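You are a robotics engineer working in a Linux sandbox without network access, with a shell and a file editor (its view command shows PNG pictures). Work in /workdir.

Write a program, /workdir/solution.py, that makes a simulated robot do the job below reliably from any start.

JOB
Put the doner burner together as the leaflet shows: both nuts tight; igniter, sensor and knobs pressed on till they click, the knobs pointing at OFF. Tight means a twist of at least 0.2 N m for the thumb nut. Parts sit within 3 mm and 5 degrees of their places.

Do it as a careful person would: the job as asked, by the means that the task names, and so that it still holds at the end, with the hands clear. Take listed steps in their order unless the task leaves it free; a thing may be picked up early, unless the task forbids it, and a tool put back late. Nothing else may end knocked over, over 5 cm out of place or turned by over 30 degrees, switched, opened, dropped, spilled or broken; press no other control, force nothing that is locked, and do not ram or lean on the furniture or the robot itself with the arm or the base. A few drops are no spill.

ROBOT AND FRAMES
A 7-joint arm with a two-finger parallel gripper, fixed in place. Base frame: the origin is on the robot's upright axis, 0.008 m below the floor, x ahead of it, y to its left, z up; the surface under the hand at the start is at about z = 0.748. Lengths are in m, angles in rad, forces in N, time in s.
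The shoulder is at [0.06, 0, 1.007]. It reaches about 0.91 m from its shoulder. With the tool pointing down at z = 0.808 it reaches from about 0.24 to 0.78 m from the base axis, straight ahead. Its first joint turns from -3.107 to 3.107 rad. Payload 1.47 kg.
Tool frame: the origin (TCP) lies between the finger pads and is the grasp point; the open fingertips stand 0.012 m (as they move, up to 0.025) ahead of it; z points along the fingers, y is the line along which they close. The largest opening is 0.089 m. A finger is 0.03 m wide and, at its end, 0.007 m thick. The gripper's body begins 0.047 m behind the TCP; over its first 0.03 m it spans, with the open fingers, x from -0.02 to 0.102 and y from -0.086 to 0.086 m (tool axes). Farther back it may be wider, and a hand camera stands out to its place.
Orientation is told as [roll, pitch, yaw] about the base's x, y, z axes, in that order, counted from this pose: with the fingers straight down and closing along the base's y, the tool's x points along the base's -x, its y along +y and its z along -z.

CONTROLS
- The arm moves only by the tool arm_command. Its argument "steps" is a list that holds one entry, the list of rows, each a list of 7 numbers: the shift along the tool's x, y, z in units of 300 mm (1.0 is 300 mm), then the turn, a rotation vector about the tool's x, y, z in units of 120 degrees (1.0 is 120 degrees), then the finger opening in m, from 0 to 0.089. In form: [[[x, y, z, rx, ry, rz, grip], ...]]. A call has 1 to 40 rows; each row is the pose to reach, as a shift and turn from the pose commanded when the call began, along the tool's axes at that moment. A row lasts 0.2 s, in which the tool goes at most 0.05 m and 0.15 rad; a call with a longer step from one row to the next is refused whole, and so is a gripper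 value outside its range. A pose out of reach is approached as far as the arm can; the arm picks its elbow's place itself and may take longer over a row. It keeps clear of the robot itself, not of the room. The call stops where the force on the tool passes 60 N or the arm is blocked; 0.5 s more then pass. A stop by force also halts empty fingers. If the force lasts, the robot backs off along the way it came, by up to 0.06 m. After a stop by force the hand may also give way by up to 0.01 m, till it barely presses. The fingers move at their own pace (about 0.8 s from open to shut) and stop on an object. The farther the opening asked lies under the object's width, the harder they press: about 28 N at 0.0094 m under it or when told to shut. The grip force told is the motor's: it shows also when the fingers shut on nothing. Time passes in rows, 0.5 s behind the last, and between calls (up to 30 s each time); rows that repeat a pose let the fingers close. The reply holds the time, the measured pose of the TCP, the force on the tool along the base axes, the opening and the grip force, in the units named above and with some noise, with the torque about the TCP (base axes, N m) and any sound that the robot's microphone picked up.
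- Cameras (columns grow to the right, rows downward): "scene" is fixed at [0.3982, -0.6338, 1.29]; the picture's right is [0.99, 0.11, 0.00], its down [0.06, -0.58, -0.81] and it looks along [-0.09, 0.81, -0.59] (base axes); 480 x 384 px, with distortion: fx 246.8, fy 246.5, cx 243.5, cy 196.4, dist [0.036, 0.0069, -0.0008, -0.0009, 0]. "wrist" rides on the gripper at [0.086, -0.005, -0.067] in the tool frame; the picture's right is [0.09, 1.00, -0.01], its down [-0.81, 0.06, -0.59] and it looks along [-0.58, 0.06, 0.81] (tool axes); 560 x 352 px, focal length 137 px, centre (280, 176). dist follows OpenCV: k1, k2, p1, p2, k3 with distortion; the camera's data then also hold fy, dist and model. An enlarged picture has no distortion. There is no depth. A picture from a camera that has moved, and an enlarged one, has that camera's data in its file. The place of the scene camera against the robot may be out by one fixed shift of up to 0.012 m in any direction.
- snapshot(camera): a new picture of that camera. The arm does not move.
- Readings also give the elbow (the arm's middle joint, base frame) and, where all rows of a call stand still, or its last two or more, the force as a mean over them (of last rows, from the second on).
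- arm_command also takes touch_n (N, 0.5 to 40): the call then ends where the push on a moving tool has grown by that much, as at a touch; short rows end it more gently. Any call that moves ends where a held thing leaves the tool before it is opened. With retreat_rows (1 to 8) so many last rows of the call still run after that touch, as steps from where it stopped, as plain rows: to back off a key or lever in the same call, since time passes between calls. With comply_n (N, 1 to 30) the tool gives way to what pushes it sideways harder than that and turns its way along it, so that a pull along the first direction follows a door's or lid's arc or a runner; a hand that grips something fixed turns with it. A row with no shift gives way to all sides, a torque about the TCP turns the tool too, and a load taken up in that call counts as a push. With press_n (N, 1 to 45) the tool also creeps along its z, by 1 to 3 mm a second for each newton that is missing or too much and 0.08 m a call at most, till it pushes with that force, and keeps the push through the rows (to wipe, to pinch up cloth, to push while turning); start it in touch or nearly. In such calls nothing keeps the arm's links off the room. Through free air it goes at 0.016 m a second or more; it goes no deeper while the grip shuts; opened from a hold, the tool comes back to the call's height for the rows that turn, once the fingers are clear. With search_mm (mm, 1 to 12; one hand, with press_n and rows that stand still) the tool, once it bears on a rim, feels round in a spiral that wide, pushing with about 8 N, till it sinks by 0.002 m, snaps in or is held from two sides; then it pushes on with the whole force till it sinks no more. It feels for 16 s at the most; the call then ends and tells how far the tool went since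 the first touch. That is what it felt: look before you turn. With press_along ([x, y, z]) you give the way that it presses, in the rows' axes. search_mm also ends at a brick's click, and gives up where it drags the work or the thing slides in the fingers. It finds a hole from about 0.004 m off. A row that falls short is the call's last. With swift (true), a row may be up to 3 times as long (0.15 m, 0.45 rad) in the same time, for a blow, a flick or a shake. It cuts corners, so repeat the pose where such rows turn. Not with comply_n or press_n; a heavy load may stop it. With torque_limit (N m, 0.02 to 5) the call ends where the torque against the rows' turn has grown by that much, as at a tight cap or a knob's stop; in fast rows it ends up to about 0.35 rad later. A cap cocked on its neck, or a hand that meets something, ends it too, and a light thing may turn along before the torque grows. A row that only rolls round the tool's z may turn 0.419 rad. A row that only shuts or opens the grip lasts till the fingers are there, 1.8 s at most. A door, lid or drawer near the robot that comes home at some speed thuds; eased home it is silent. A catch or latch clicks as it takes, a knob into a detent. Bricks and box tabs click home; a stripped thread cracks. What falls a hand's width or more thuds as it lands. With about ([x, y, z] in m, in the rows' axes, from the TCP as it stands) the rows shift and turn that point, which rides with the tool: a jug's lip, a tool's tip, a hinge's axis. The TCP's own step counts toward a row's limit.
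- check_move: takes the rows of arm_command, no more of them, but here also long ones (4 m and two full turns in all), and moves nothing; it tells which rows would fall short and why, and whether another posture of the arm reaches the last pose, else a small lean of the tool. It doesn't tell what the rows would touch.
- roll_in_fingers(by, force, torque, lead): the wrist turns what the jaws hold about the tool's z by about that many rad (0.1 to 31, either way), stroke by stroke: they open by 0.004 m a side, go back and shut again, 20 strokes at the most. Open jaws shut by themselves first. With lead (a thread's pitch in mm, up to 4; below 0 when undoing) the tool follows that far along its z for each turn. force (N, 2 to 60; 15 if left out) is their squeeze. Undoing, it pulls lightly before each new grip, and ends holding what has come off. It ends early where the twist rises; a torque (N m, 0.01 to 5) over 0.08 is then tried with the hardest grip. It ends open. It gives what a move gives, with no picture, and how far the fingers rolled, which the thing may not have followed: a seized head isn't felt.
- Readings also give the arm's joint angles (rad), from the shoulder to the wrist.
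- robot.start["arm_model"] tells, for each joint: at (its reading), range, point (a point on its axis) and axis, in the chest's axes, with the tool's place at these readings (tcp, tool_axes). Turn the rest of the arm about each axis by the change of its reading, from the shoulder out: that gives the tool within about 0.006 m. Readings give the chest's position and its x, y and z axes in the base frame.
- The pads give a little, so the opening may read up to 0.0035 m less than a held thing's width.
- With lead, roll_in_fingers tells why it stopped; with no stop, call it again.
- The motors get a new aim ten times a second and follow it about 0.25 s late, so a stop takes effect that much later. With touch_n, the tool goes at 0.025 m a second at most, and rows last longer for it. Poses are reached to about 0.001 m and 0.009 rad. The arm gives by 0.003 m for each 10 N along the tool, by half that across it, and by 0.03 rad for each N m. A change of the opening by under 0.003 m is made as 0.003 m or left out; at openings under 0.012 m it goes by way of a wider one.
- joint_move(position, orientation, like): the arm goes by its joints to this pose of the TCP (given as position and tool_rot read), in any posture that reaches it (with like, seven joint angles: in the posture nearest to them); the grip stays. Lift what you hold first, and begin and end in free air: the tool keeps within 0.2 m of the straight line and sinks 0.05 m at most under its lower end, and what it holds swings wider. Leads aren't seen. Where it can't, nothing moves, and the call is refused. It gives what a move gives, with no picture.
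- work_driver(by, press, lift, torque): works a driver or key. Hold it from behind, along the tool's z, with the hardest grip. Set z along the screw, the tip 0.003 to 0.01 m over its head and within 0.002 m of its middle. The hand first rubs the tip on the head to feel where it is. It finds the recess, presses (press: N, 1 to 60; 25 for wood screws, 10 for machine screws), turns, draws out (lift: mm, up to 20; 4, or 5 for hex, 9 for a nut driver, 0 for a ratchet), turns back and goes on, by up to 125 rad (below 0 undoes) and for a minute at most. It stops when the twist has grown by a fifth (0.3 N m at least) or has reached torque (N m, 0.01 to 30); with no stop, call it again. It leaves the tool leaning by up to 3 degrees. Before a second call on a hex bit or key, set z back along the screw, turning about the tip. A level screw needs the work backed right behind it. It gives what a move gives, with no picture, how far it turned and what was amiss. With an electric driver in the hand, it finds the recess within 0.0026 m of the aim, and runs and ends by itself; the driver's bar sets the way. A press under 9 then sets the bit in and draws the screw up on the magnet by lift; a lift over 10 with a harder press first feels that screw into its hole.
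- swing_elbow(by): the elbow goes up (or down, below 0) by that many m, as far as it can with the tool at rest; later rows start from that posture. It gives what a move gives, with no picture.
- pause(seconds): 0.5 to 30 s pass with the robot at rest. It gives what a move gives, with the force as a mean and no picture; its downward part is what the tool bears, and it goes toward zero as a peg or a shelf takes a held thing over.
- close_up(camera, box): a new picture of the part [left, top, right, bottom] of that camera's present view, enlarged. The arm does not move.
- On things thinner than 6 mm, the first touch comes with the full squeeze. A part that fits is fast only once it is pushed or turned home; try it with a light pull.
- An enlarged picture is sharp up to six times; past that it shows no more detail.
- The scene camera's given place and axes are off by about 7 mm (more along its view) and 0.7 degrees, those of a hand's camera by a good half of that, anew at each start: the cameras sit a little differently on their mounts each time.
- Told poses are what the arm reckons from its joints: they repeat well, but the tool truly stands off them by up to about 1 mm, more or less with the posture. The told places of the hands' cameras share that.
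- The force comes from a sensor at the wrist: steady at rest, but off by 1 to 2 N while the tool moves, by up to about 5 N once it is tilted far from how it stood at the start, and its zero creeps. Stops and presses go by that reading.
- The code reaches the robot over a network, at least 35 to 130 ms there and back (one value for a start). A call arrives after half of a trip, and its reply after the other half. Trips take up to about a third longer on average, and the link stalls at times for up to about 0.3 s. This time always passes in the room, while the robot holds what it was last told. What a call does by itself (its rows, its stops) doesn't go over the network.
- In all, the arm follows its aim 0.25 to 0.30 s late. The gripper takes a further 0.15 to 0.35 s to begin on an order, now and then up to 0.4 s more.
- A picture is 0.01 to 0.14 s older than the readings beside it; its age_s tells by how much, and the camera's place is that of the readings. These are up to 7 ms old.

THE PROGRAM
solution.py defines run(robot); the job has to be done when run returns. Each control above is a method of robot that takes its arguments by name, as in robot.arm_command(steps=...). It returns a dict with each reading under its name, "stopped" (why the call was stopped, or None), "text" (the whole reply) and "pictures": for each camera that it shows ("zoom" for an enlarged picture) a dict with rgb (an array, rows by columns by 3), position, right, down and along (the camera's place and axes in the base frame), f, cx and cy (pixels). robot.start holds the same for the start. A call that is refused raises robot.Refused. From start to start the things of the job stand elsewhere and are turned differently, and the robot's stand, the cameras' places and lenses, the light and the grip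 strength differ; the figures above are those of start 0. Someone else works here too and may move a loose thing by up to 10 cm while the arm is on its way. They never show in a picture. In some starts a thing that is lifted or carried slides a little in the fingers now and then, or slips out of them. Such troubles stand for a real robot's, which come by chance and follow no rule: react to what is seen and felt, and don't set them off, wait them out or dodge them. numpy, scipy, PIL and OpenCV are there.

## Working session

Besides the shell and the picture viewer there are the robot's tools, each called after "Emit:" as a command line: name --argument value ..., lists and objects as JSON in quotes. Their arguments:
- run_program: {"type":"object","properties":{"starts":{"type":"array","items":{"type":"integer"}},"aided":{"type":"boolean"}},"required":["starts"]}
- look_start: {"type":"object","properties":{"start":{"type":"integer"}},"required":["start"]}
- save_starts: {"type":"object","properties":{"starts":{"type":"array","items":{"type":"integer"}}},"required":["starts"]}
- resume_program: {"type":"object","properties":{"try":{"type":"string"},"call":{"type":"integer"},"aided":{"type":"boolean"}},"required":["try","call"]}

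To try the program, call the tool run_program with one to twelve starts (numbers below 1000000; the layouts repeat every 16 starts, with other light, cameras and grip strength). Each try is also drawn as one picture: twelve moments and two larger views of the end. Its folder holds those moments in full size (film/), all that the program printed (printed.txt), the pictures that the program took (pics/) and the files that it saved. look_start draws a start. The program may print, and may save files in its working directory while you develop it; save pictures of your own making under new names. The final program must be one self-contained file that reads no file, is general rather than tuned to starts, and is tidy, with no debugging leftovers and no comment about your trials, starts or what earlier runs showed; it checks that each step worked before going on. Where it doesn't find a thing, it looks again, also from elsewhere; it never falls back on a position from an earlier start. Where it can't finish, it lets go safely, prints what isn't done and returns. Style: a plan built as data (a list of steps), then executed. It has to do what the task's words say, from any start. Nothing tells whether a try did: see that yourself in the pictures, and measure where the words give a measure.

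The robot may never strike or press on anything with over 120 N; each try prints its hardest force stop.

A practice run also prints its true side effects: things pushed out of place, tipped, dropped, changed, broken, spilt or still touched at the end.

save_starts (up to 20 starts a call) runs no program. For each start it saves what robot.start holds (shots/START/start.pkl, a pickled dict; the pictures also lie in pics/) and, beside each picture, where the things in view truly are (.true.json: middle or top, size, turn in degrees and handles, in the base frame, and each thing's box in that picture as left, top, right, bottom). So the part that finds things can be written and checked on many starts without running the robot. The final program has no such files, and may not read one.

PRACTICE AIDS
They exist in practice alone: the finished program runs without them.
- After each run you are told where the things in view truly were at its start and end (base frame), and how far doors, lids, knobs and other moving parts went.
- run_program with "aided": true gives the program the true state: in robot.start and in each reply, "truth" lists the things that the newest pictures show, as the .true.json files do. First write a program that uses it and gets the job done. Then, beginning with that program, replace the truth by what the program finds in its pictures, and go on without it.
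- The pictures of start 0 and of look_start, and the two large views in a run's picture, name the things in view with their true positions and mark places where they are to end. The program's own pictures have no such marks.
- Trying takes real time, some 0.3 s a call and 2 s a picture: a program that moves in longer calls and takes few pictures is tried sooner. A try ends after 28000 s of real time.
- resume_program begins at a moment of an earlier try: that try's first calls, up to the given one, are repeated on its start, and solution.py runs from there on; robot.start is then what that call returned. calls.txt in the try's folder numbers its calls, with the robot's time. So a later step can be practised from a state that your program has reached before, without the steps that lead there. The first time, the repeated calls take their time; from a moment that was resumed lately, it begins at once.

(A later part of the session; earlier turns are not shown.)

View /workdir/tmp/scenes0.png

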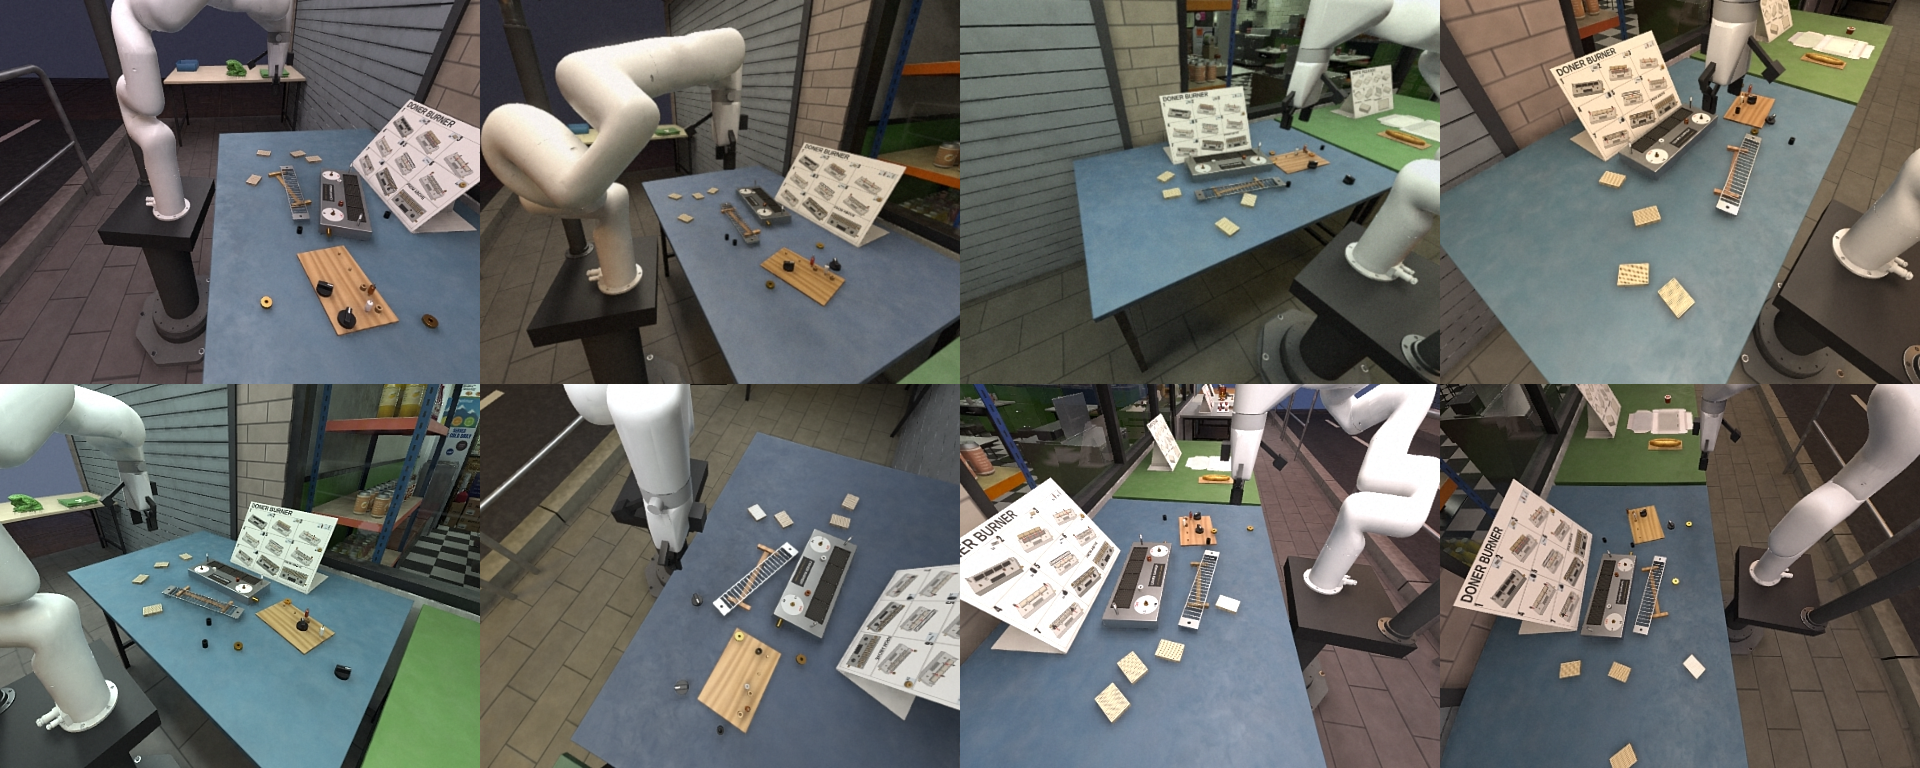

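View /workdir/tmp/scenes1.png

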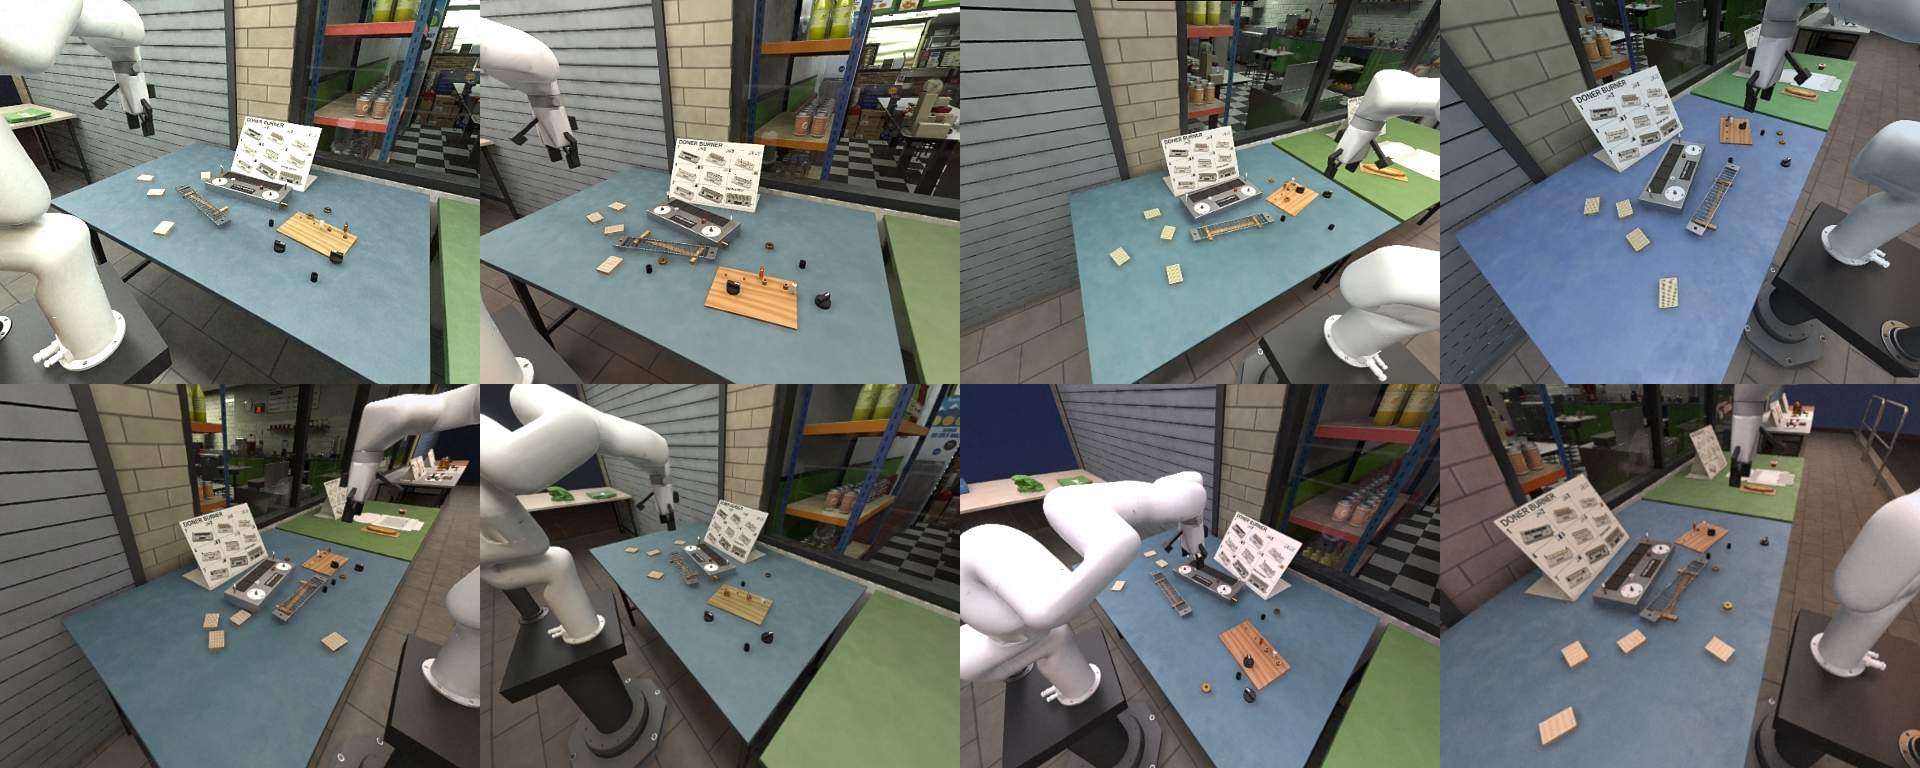

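```bash
cd /workdir && cat > solution.py <<'EOF'
import numpy as np, cv2, pickle, time
from scipy.spatial.transform import Rotation as Rot
R0=np.diag([-1.,1,-1])
def rot_of(rpy): return Rot.from_euler('xyz',rpy).as_matrix()@R0
class A:
    def __init__(s,robot):
        s.r=robot; s.last=robot.start; s.g=0.089
    def go(s,p,rpy):
        p0=np.array(s.last['position']);Ra=rot_of(s.last['tool_rot']);Rb=rot_of(rpy)
        d=Ra.T@(np.array(p)-p0); w=Rot.from_matrix(Ra.T@Rb).as_rotvec()
        n=int(max(1,np.ceil(np.linalg.norm(d)/0.045),np.ceil(np.linalg.norm(w)/0.14)))
        rows=[list(d*k/n/0.3)+list(w*k/n/np.radians(120))+[s.g] for k in range(1,n+1)]
        s.last=s.r.arm_command(steps=[[[float(v) for v in r] for r in rows]])
        print(s.last['text']); print(s.last.keys(), list(s.last['pictures']))
def run(robot):
    a=A(robot)
    print(robot.start['truth'])
    print([m for m in dir(robot) if not m.startswith('_')])
    T=robot.start['truth']
    t0=time.time()
    r=robot.close_up(camera='scene',box=[340,90,480,230]); print(r['text'],{k:(v if k!='rgb' else v.shape) for k,v in r['pictures']['zoom'].items()},time.time()-t0)
    a.go([0.68,0.05,1.05],[0,-0.3,0])
    r=robot.snapshot(camera='wrist')
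    r=robot.close_up(camera='wrist',box=[180,60,380,240]); print(r['text'],{k:(v if k!='rgb' else v.shape) for k,v in r['pictures']['zoom'].items()})
    a.go([0.66,0.07,0.93],[0,0,0])
    r=robot.snapshot(camera='wrist')
    r=robot.close_up(camera='wrist',box=[140,30,420,206]); print(r['text'],{k:(v if k!='rgb' else v.shape) for k,v in r['pictures']['zoom'].items()})
    r=robot.close_up(camera='wrist',box=[0,0,560,352]); print(r['text'],{k:(v if k!='rgb' else v.shape) for k,v in r['pictures']['zoom'].items()})
    a.go([0.6,-0.28,0.90],[0,0,0])
    r=robot.snapshot(camera='wrist')
    r=robot.close_up(camera='wrist',box=[180,60,380,200]); print(r['text'],{k:(v if k!='rgb' else v.shape) for k,v in r['pictures']['zoom'].items()})
EOF
```

```text
(no output)
```

Emit:
run_program --starts '[0]' --aided true

```text
start 0: the program ran to its end; ended at 7 s after 11 calls; force stops 0; side effects: none; picture: runs/003_start0/film.png
truly, at the start (base frame, m): burner case middle [0.644, 0.073, 0.79], turned -98.0 degrees; burner tile middle [0.332, 0.197, 0.754], turned 71.0 degrees; burner tile middle [0.359, 0.438, 0.754], turned -8.0 degrees; burner tile middle [0.586, 0.398, 0.754], turned -162.0 degrees; burner tile middle [0.519, 0.446, 0.754], turned 31.0 degrees; burner guard middle [0.483, 0.131, 0.766], turned -83.0 degrees; spacer middle [0.496, -0.077, 0.758], turned -118.0 degrees; spacer middle [0.779, 0.026, 0.758], turned 4.0 degrees; thumb nut middle [0.748, -0.321, 0.754], turned 58.0 degrees; gas knob middle [0.54, -0.276, 0.769], turned -105.0 degrees; spark igniter middle [0.623, -0.317, 0.779], turned -154.0 degrees; thumb nut middle [0.405, -0.324, 0.754], turned -178.0 degrees; gas knob middle [0.576, -0.343, 0.769], turned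 -19.0 degrees; flame sensor middle [0.641, -0.277, 0.779], turned -18.0 degrees; guard rest middle [0.467, 0.154, 0.755], turned -66.0 degrees
truly, at the end (base frame, m): burner case middle [0.644, 0.073, 0.79], turned -98.0 degrees; burner tile middle [0.332, 0.197, 0.754], turned 71.0 degrees; burner guard middle [0.483, 0.131, 0.766], turned -83.0 degrees; spacer middle [0.496, -0.077, 0.758], turned -118.0 degrees; spacer middle [0.779, 0.026, 0.758], turned 4.0 degrees; thumb nut middle [0.748, -0.321, 0.754], turned 58.0 degrees; gas knob middle [0.54, -0.276, 0.769], turned -105.0 degrees; spark igniter middle [0.623, -0.317, 0.779], turned -154.0 degrees; thumb nut middle [0.405, -0.324, 0.754], turned -178.0 degrees; gas knob middle [0.576, -0.343, 0.769], turned -19.0 degrees; flame sensor middle [0.641, -0.277, 0.779], turned -18.0 degrees; parts board middle [0.585, -0.248, 0.758], turned -71.0 degrees
4, 1.0893]), 'right': array([-0.0862,  0.9961, -0.0166]), 'down': array([0.597 , 0.0649, 0.7996]), 'along': array([ 0.7976,  0.0589, -0.6003]), 'f': 267.6, 'cx': 280.0, 'cy': 226.8, 'age_s': 0.018, 'rgb': (352, 560, 3)}
time_s: 4.1
position: [0.6607, 0.0695, 0.9308]
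tool_rot: [0.007, -0.005, 0.0]
ft_force: [-0.2, -0.2, 0.0]
ft_torque: [0.01, -0.04, 0.0]
grip_width: 0.0888
gripper_force: 0.1
joint angles: [0.157, 0.482, -0.056, 1.501, 0.035, 1.154, -3.049]
elbow: [0.2399, 0.0251, 1.2421]
joints allow a turn about the tool's z of: [6.283, 0.0]
chest position: [-0.0003, -0.0, 1.0069]
chest axes: [[1.0, 0.0, 0.0], [0.0, 1.0, 0.0], [0.0, 0.0, 1.0]]
dict_keys(['stopped', 'text', 'time_s', 'position', 'tool_rot', 'ft_force', 'ft_torque', 'grip_width', 'gripper_force', 'joint angles', 'elbow', "joints allow a turn about the tool's z of", 'chest position', 'chest axes', 'truth', 'pictures']) []
2.00 times; it has an f, cx and cy of its own {'position': array([0.5743, 0.0652, 0.9963]), 'right': array([-0.0855,  0.9961,  0.0203]), 'down': array([0.8039, 0.057 , 0.5921]), 'along': array([ 0.5886,  0.0669, -0.8057]), 'f': 273.7, 'cx': 280.0, 'cy': 292.0, 'age_s': 0.041, 'rgb': (352, 560, 3)}
1.00 times; it has an f, cx and cy of its own {'position': array([0.5742, 0.0653, 0.9966]), 'right': array([-0.0859,  0.9961,  0.0203]), 'down': array([0.8034, 0.0572, 0.5927]), 'along': array([ 0.5891,  0.0672, -0.8052]), 'f': 136.9, 'cx': 280.0, 'cy': 176.0, 'age_s': 0.018, 'rgb': (352, 560, 3)}
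time_s: 6.8
position: [0.5969, -0.2812, 0.8996]
tool_rot: [-0.002, 0.004, -0.005]
ft_force: [0.3, -0.1, -0.1]
ft_torque: [-0.01, 0.08, 0.01]
grip_width: 0.0888
gripper_force: 0.1
joint angles: [-1.328, 1.093, 1.428, 1.456, -1.079, 1.501, -3.063]
elbow: [0.174, -0.2429, 1.135]
joints allow a turn about the tool's z of: [6.283, 0.0]
chest position: [-0.0002, -0.0001, 1.0069]
chest axes: [[1.0, -0.0002, 0.0], [0.0002, 1.0, 0.0001], [0.0, -0.0001, 1.0]]
dict_keys(['stopped', 'text', 'time_s', 'position', 'tool_rot', 'ft_force', 'ft_torque', 'grip_width', 'gripper_force', 'joint angles', 'elbow', "joints allow a turn about the tool's z of", 'chest position', 'chest axes', 'truth', 'pictures']) []
2.51 times; it has an f, cx and cy of its own {'position': array([ 0.5123, -0.284 ,  0.968 ]), 'right': array([-0.0834,  0.9965,  0.0115]), 'down': array([0.808 , 0.0609, 0.5861]), 'along': array([ 0.5833,  0.0582, -0.8102]), 'f': 344.1, 'cx': 280.0, 'cy': 291.7, 'age_s': 0.042, 'rgb': (352, 560, 3)}
```

```bash
cd /workdir && ls runs/003_start0 runs/003_start0/*/; cat runs/003_start0/calls.txt | cut -c1-200; cut -c1-700 runs/003_start0/printed.txt | head -30
```

```text
runs/003_start0:
calls.txt
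film
film.png
pics
printed.txt
solution.py

runs/003_start0/film/:
00_0s.png
01_0s.png
02_0s.png
03_7s.png
04_7s.png
05_7s.png
06_7s.png
07_7s.png
08_7s.png
09_7s.png
10_7s.png
11_7s.png

runs/003_start0/pics/:
000_scene.json
000_scene.png
000_wrist.json
000_wrist.png
001_zoom.json
001_zoom.png
003_wrist.json
003_wrist.png
004_zoom.json
004_zoom.png
006_wrist.json
006_wrist.png
007_zoom.json
007_zoom.png
008_zoom.json
008_zoom.png
011_wrist.json
011_wrist.png
012_zoom.json
012_zoom.png
1 0.1 s close_up
2 2.7 s arm_command
3 2.8 s snapshot
4 2.9 s close_up
5 4.1 s arm_command
6 4.2 s snapshot
7 4.3 s close_up
8 4.5 s close_up
9 6.8 s arm_command
10 7.0 s snapshot
11 7.0 s close_up
[{'name': 'burner case', 'centre': [0.644, 0.073, 0.79], 'size': [0.365, 0.142, 0.085], 'yaw': -98.0, 'tilt': 0, 'foot_top_z': [0.748, 0.833]}, {'name': 'burner tile', 'centre': [0.332, 0.197, 0.754], 'size': [0.062, 0.043, 0.012], 'yaw': 71.0, 'tilt': 0, 'foot_top_z': [0.748, 0.76]}, {'name': 'burner tile', 'centre': [0.359, 0.438, 0.754], 'size': [0.062, 0.043, 0.012], 'yaw': -8.0, 'tilt': 0, 'foot_top_z': [0.748, 0.76]}, {'name': 'burner tile', 'centre': [0.586, 0.398, 0.754], 'size': [0.062, 0.043, 0.012], 'yaw': -162.0, 'tilt': 0, 'foot_top_z': [0.748, 0.76]}, {'name': 'burner tile', 'centre': [0.519, 0.446, 0.754], 'size': [0.062, 0.043, 0.012], 'yaw': 31.0, 'tilt': 0, 'foot_top_z': [0
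['Refused', 'start']
2.77 times; it has an f, cx and cy of its own {'position': array([ 0.3982, -0.6338,  1.29  ]), 'right': array([0.9939, 0.1106, 0.    ]), 'down': array([ 0.0648, -0.5826, -0.8101]), 'along': array([-0.0896,  0.8052, -0.5862]), 'f': 683.7, 'cx': -186.0, 'cy': 291.1, 'age_s': 0.023, 'rgb': (384, 480, 3)} 0.4577009677886963
time_s: 2.7
position: [0.6805, 0.0505, 1.0502]
tool_rot: [-0.004, -0.298, 0.005]
ft_force: [-0.7, 1.1, 0.5]
ft_torque: [-0.14, -0.1, -0.04]
grip_width: 0.0888
gripper_force: 0.0
joint angles: [0.169, 0.264, -0.093, 1.566, -0.002, 1.016, -3.061]
elbow: [0.1861, 0.0171, 1.2761]
joints allow a turn about the tool's z of: [6.283, 0.0]
chest position: [-0.0002, 0.0001, 1.0069]
chest axes: [[1.0, 0.0, 0.0], [0.0, 1.0, -0.0001], [0.0, 0.0001, 1.0]]
dict_keys(['stopped', 'text', 'time_s', 'position', 'tool_rot', 'ft_force', 'ft_torque', 'grip_width', 'gripper_force', 'joint angles', 'elbow', "joints allow a turn about the tool's z of", 'chest position', 'chest axes', 'truth', 'pictures']) []
1.95 times; it has an f, cx and cy of its own {'position': array([0.5796, 0.0444, 1.0893]), 'right': array([-0.0862,  0.9961, -0.0166]), 'down': array([0.597 , 0.0649, 0.7996]), 'along': array([ 0.7976,  0.0589, -0.6003]), 'f': 267.6, 'cx': 280.0, 'cy': 226.8, 'age_s': 0.018, 'rgb': (352, 560, 3)}
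time_s: 4.1
position: [0.6607, 0.0695, 0.9308]
tool_rot: [0.007, -0.005, 0.0]
ft_force: [-0.2, -0.2, 0.0]
ft_torque: [0.01, -0.04, 0.0]
grip_width: 0.0888
gripper_force: 0.1
joint angles: [0.157, 0.482, -0.056, 1.501, 0.035, 1.154, -3.049]
elbow: [0.2399, 0.0251, 1.2421]
joints allow a turn about the tool's z of: [6.283, 0.0]
chest position: [-0.0003, -0.0, 1.0069]
chest axes: [[1.0, 0.0, 0.0], [0.0, 1.0, 0.0], [0.0, 0.0, 1.0]]
dict_keys(['stopped', 'text', 'time_s', 'position', 'tool_rot', 'ft_force', 'ft_torque', 'grip_width', 'gripper_force', 'joint angles', 'elbow', "joints allow a turn about the tool's z of", 'chest position', 'chest axes', 'truth', 'pictures']) []
```

View /workdir/runs/003_start0/film.png

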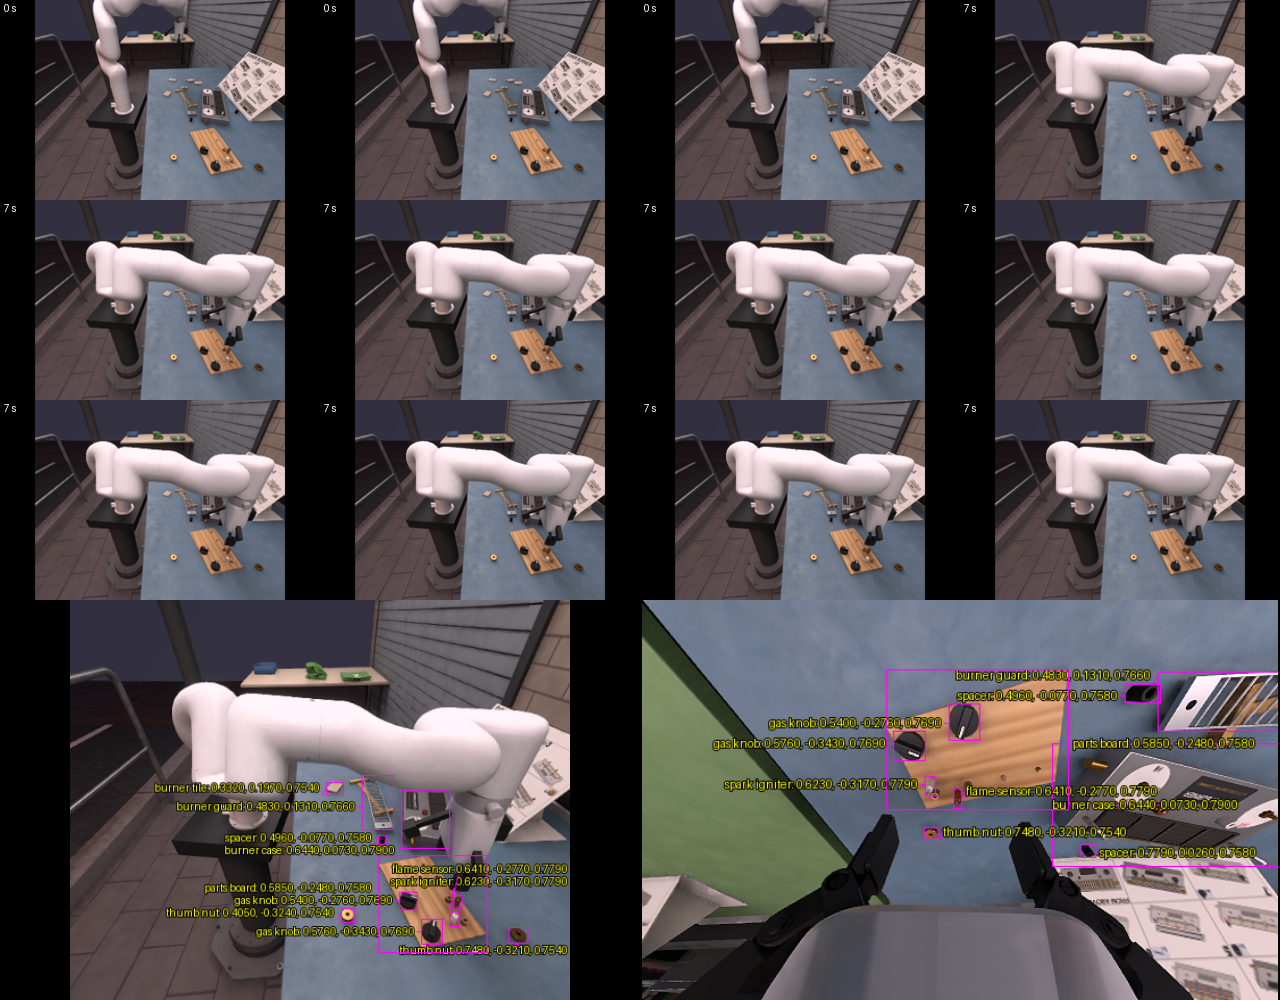

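```bash
cd /workdir && cat > mont.py <<'EOF'
import sys, cv2, numpy as np
def mont(out, files, cols=3, scale=1.0, rot=False):
    ims=[cv2.imread(f) if isinstance(f,str) else f for f in files]
    if rot: ims=[i[::-1,::-1].copy() for i in ims]
    h=max(i.shape[0] for i in ims); w=max(i.shape[1] for i in ims)
    rows=(len(ims)+cols-1)//cols
    M=np.zeros((rows*h,cols*w,3),np.uint8)
    for k,i in enumerate(ims):
        M[k//cols*h:k//cols*h+i.shape[0],k%cols*w:k%cols*w+i.shape[1]]=i
        if isinstance(files[k],str): cv2.putText(M,files[k].split('/')[-1][:-4],(k%cols*w+3,k//cols*h+14),0,0.45,(0,255,255),1)
    if scale!=1: M=cv2.resize(M,None,fx=scale,fy=scale,interpolation=cv2.INTER_CUBIC if scale>1 else cv2.INTER_AREA)
    cv2.imwrite(out,M)
if __name__=='__main__':
    mont(sys.argv[1],sys.argv[4:],int(sys.argv[2]),abs(float(sys.argv[3])),float(sys.argv[3])<0)
EOF
P=runs/003_start0/pics; python3 mont.py tmp/m.png 3 1.15 $P/001_zoom.png $P/003_wrist.png $P/004_zoom.png $P/006_wrist.png $P/007_zoom.png $P/012_zoom.png
```

```text
(no output)
```

View /workdir/tmp/m.png

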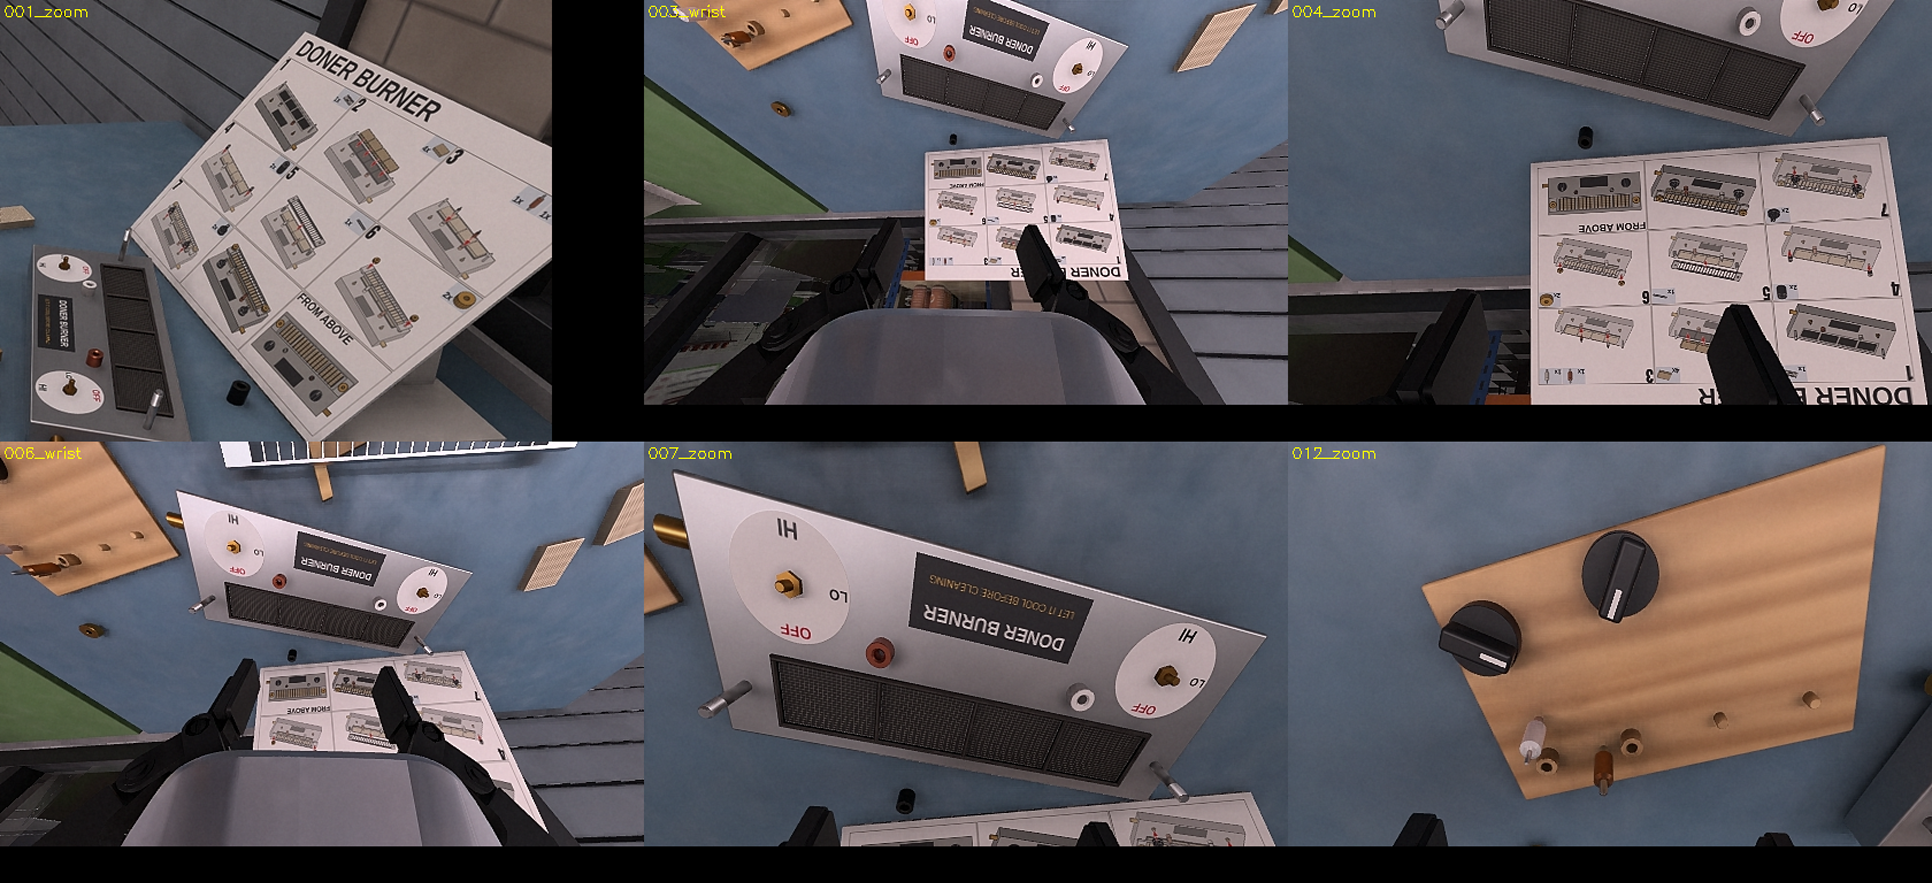

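```bash
cd /workdir && cat > solution.py <<'EOF'
import numpy as np, cv2, pickle, time
from scipy.spatial.transform import Rotation as Rot
R0=np.diag([-1.,1,-1])
def rot_of(rpy): return Rot.from_euler('xyz',rpy).as_matrix()@R0
class A:
    def __init__(s,robot):
        s.r=robot; s.last=robot.start; s.g=0.089
        c=robot.start['pictures']['wrist']; R=rot_of(s.last['tool_rot'])
        s.cp=R.T@(c['position']-s.last['position']); s.cR=R.T@np.array([c['right'],c['down'],c['along']]).T; s.f=c['f']
    def go(s,p,rpy):
        p0=np.array(s.last['position']);Ra=rot_of(s.last['tool_rot']);Rb=rot_of(rpy)
        d=Ra.T@(np.array(p)-p0); w=Rot.from_matrix(Ra.T@Rb).as_rotvec()
        n=int(max(1,np.ceil(np.linalg.norm(d)/0.045),np.ceil(np.linalg.norm(w)/0.14)))
        rows=[list(d*k/n/0.3)+list(w*k/n/np.radians(120))+[s.g] for k in range(1,n+1)]
        s.last=s.r.arm_command(steps=[[[float(v) for v in r] for r in rows]])
        print(s.last['position'],s.last['joint angles'],s.last['stopped'])
    def zoom(s,P,size):
        R=rot_of(s.last['tool_rot']); q=(R@s.cR).T@(np.array(P)-(s.last['position']+R@s.cp))
        u=280+s.f*q[0]/q[2]; v=176+s.f*q[1]/q[2]; h=s.f*size/q[2]/2
        box=[int(u-h*1.59),int(v-h),int(u+h*1.59),int(v+h)]
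        try:
            r=s.r.close_up(camera='wrist',box=box); print(box,r['text'])
        except s.r.Refused as e: print(box,e)
def run(robot):
    a=A(robot)
    a.go([0.72,0.03,1.12],[0,-0.9,0])
    r=robot.snapshot(camera='wrist')
    for v in (20,75,130):
        for u in (180,240,300):
            robot.close_up(camera='wrist',box=[u,v,u+100,v+63])
    a.go([0.6,0.07,1.0],[0,0,-0.3])
    a.go([0.62,0.19,0.87],[0,0,-0.3])
    r=robot.snapshot(camera='wrist')
    a.zoom([0.63,0.19,0.79],0.05)
    a.zoom([0.655,0.135,0.79],0.05)
    a.zoom([0.70,0.22,0.81],0.07)
    a.zoom([0.69,0.15,0.79],0.07)
    a.go([0.60,-0.30,0.87],[0,0,-0.7])
    r=robot.snapshot(camera='wrist')
    a.zoom([0.623,-0.317,0.779],0.06)
    a.zoom([0.641,-0.277,0.779],0.06)
    a.zoom([0.576,-0.343,0.769],0.06)
    a.zoom([0.748,-0.321,0.754],0.04)
    a.zoom([0.748,-0.321,0.754],0.01)
    robot.close_up(camera='scene',box=[310,270,390,334])
EOF
```

```text
(no output)
```

Emit:
run_program --starts '[0]' --aided true

```text
start 0: the program ran to its end; ended at 13 s after 26 calls; force stops 0; side effects: none; picture: runs/004_start0/film.png
truly, at the start (base frame, m): burner case middle [0.644, 0.073, 0.79], turned -98.0 degrees; burner tile middle [0.332, 0.197, 0.754], turned 71.0 degrees; burner tile middle [0.359, 0.438, 0.754], turned -8.0 degrees; burner tile middle [0.586, 0.398, 0.754], turned -162.0 degrees; burner tile middle [0.519, 0.446, 0.754], turned 31.0 degrees; burner guard middle [0.483, 0.131, 0.766], turned -83.0 degrees; spacer middle [0.496, -0.077, 0.758], turned -118.0 degrees; spacer middle [0.779, 0.026, 0.758], turned 4.0 degrees; thumb nut middle [0.748, -0.321, 0.754], turned 58.0 degrees; gas knob middle [0.54, -0.276, 0.769], turned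 -105.0 degrees; spark igniter middle [0.623, -0.317, 0.779], turned -154.0 degrees; thumb nut middle [0.405, -0.324, 0.754], turned -178.0 degrees; gas knob middle [0.576, -0.343, 0.769], turned -19.0 degrees; flame sensor middle [0.641, -0.277, 0.779], turned -18.0 degrees; guard rest middle [0.467, 0.154, 0.755], turned -66.0 degrees
truly, at the end (base frame, m): burner case middle [0.644, 0.073, 0.79], turned -98.0 degrees; burner tile middle [0.332, 0.197, 0.754], turned 71.0 degrees; burner tile middle [0.359, 0.438, 0.754], turned -8.0 degrees; burner tile middle [0.519, 0.446, 0.754], turned 31.0 degrees; burner guard middle [0.483, 0.131, 0.766], turned -83.0 degrees; spacer middle [0.496, -0.077, 0.758], turned -118.0 degrees; spacer middle [0.779, 0.026, 0.758], turned 4.0 degrees; thumb nut middle [0.748, -0.321, 0.754], turned 58.0 degrees; gas knob middle [0.54, -0.276, 0.769], turned -105.0 degrees; spark igniter middle [0.623, -0.317, 0.779], turned -154.0 degrees; thumb nut middle [0.405, -0.324, 0.754], turned -178.0 degrees; gas knob middle [0.576, -0.343, 0.769], turned -19.0 degrees; flame sensor middle [0.641, -0.277, 0.779], turned -18.0 degrees; parts board middle [0.585, -0.248, 0.758], turned -71.0 degrees
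[0.7203, 0.0293, 1.1207] [0.379, 0.094, -0.342, 1.932, -0.026, 0.22, -3.068] None
[0.5995, 0.0711, 0.999] [0.403, 0.243, -0.307, 1.658, 0.075, 1.253, -2.754] None
[0.6198, 0.189, 0.8709] [0.532, 0.51, -0.25, 1.649, 0.141, 1.002, -2.608] None
[247, 148, 309, 187] 9.02 times; it has an f, cx and cy of its own
[217, 171, 272, 206] 10.05 times; it has an f, cx and cy of its own
[271, 187, 348, 235] 7.27 times; it has an f, cx and cy of its own
[226, 181, 297, 226] 7.82 times; it has an f, cx and cy of its own
[0.6012, -0.2978, 0.8685] [-0.288, 0.613, -0.283, 1.497, 0.185, 1.061, -3.06] None
[240, 154, 307, 197] 8.18 times; it has an f, cx and cy of its own
[270, 149, 339, 192] 8.11 times; it has an f, cx and cy of its own
[204, 136, 273, 179] 8.11 times; it has an f, cx and cy of its own
[293, 200, 325, 220] 15.99 times; it has an f, cx and cy of its own
[305, 208, 313, 213] 15.99 times; it has an f, cx and cy of its own
```

```bash
cd /workdir && P=runs/004_start0/pics; ls $P | grep png | tr '\n' ' '; python3 mont.py tmp/m.png 3 -1.15 $P/0{11,10,09,08,07,06,05,04,03}_zoom.png; python3 mont.py tmp/m2.png 3 -1.1 $P/0{15,16,17,18}_zoom.png $P/02*_zoom.png
```

```text
000_scene.png 000_wrist.png 002_wrist.png 003_zoom.png 004_zoom.png 005_zoom.png 006_zoom.png 007_zoom.png 008_zoom.png 009_zoom.png 010_zoom.png 011_zoom.png 015_wrist.png 016_zoom.png 017_zoom.png 018_zoom.png 019_zoom.png 022_wrist.png 023_zoom.png 024_zoom.png 025_zoom.png 026_zoom.png 027_zoom.png 028_zoom.png [ WARN:0@0.006] global loadsave.cpp:275 findDecoder imread_('runs/004_start0/pics/015_zoom.png'): can't open/read file: check file path/integrity
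Traceback (most recent call last):
  File "/workdir/mont.py", line 14, in <module>
    mont(sys.argv[1],sys.argv[4:],int(sys.argv[2]),abs(float(sys.argv[3])),float(sys.argv[3])<0)
    ~~~~^^^^^^^^^^^^^^^^^^^^^^^^^^^^^^^^^^^^^^^^^^^^^^^^^^^^^^^^^^^^^^^^^^^^^^^^^^^^^^^^^^^^^^^^
  File "/workdir/mont.py", line 4, in mont
    if rot: ims=[i[::-1,::-1].copy() for i in ims]
                 ~^^^^^^^^^^^
TypeError: 'NoneType' object is not subscriptable
```

View /workdir/tmp/m.png

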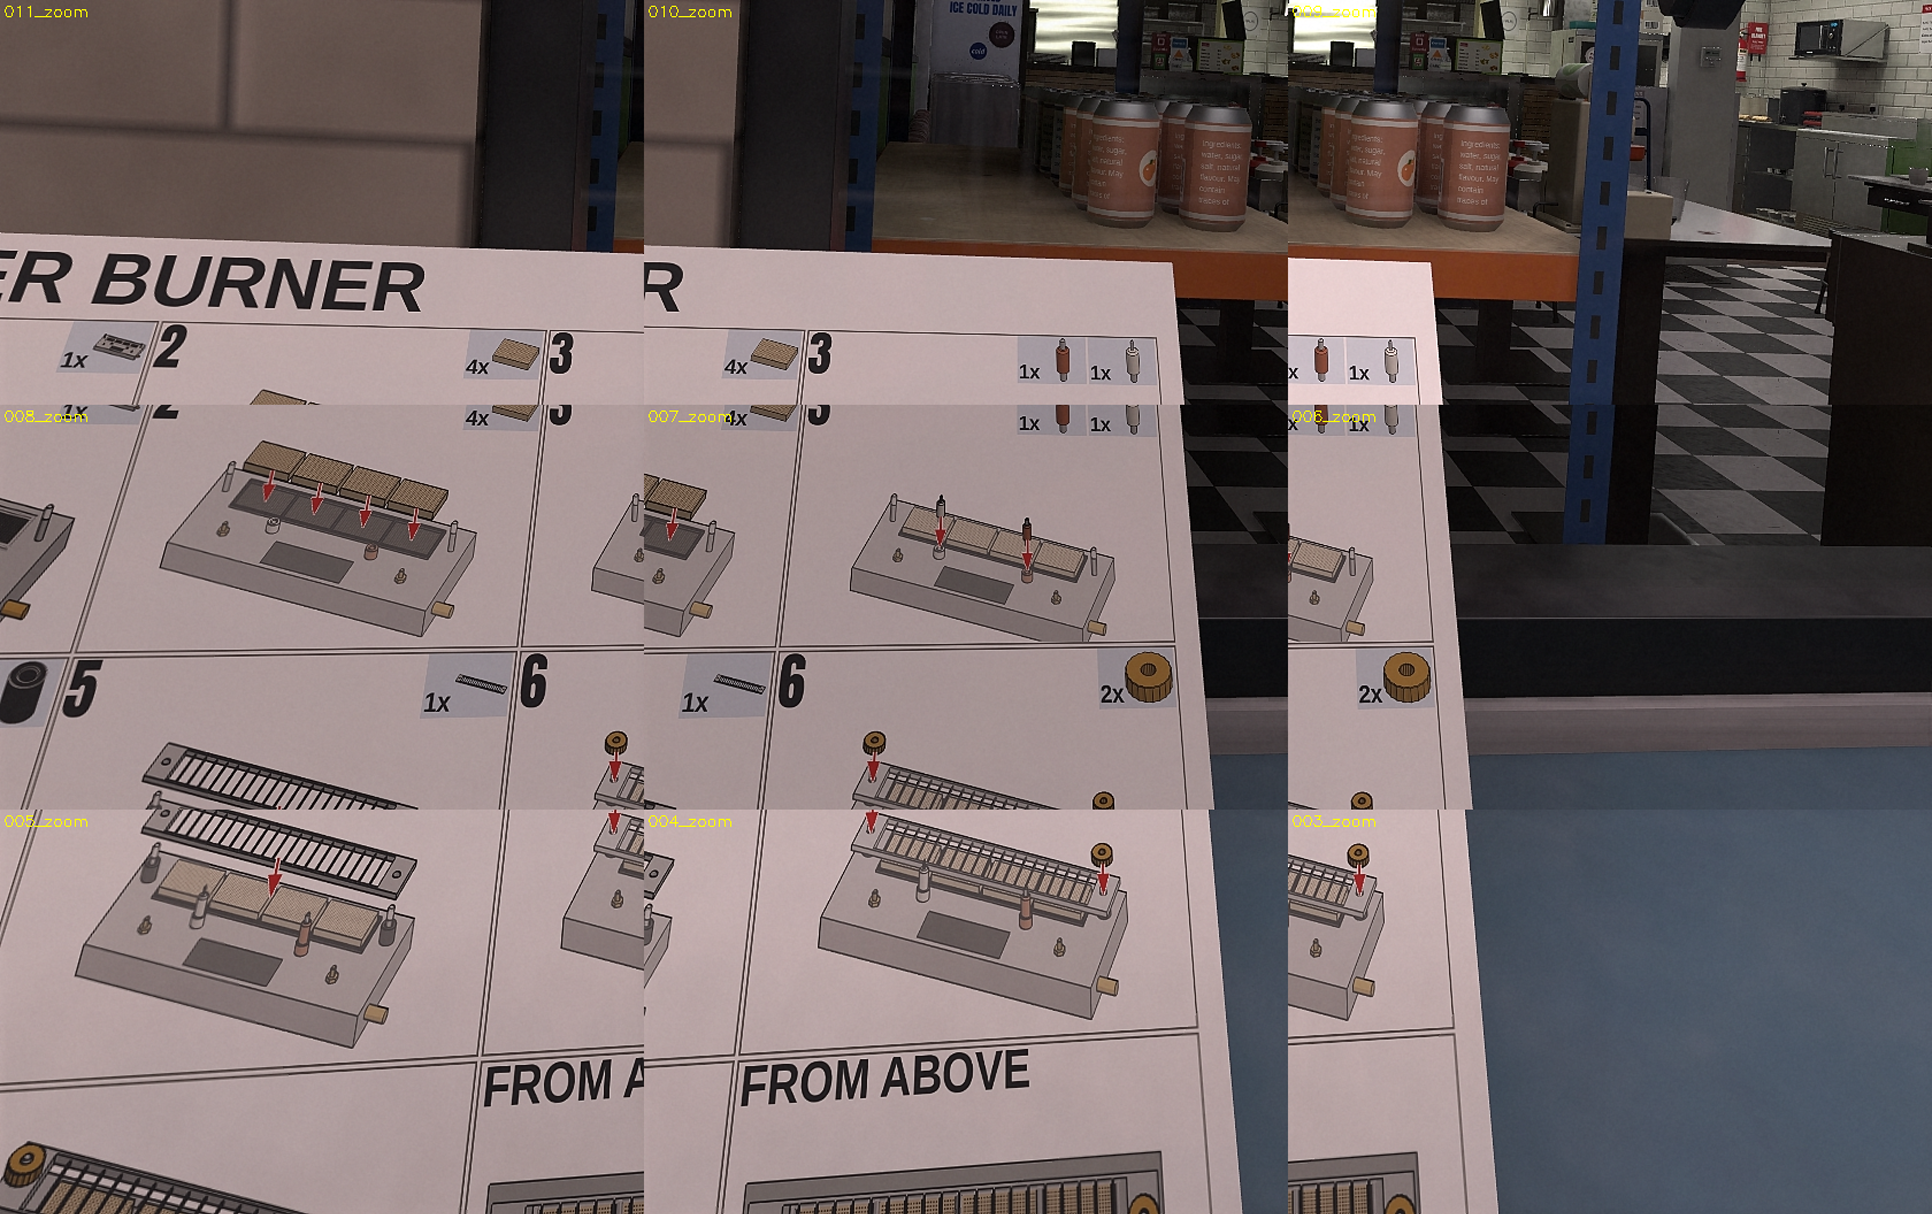

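View /workdir/tmp/m2.png

```text
The path /workdir/tmp/m2.png does not exist. Please provide a valid path.
```

```bash
cd /workdir && P=runs/004_start0/pics; python3 mont.py tmp/m2.png 3 -1.1 $P/0{16,17,18,19,23,24,25,26,28}_zoom.png
```

```text
(no output)
```

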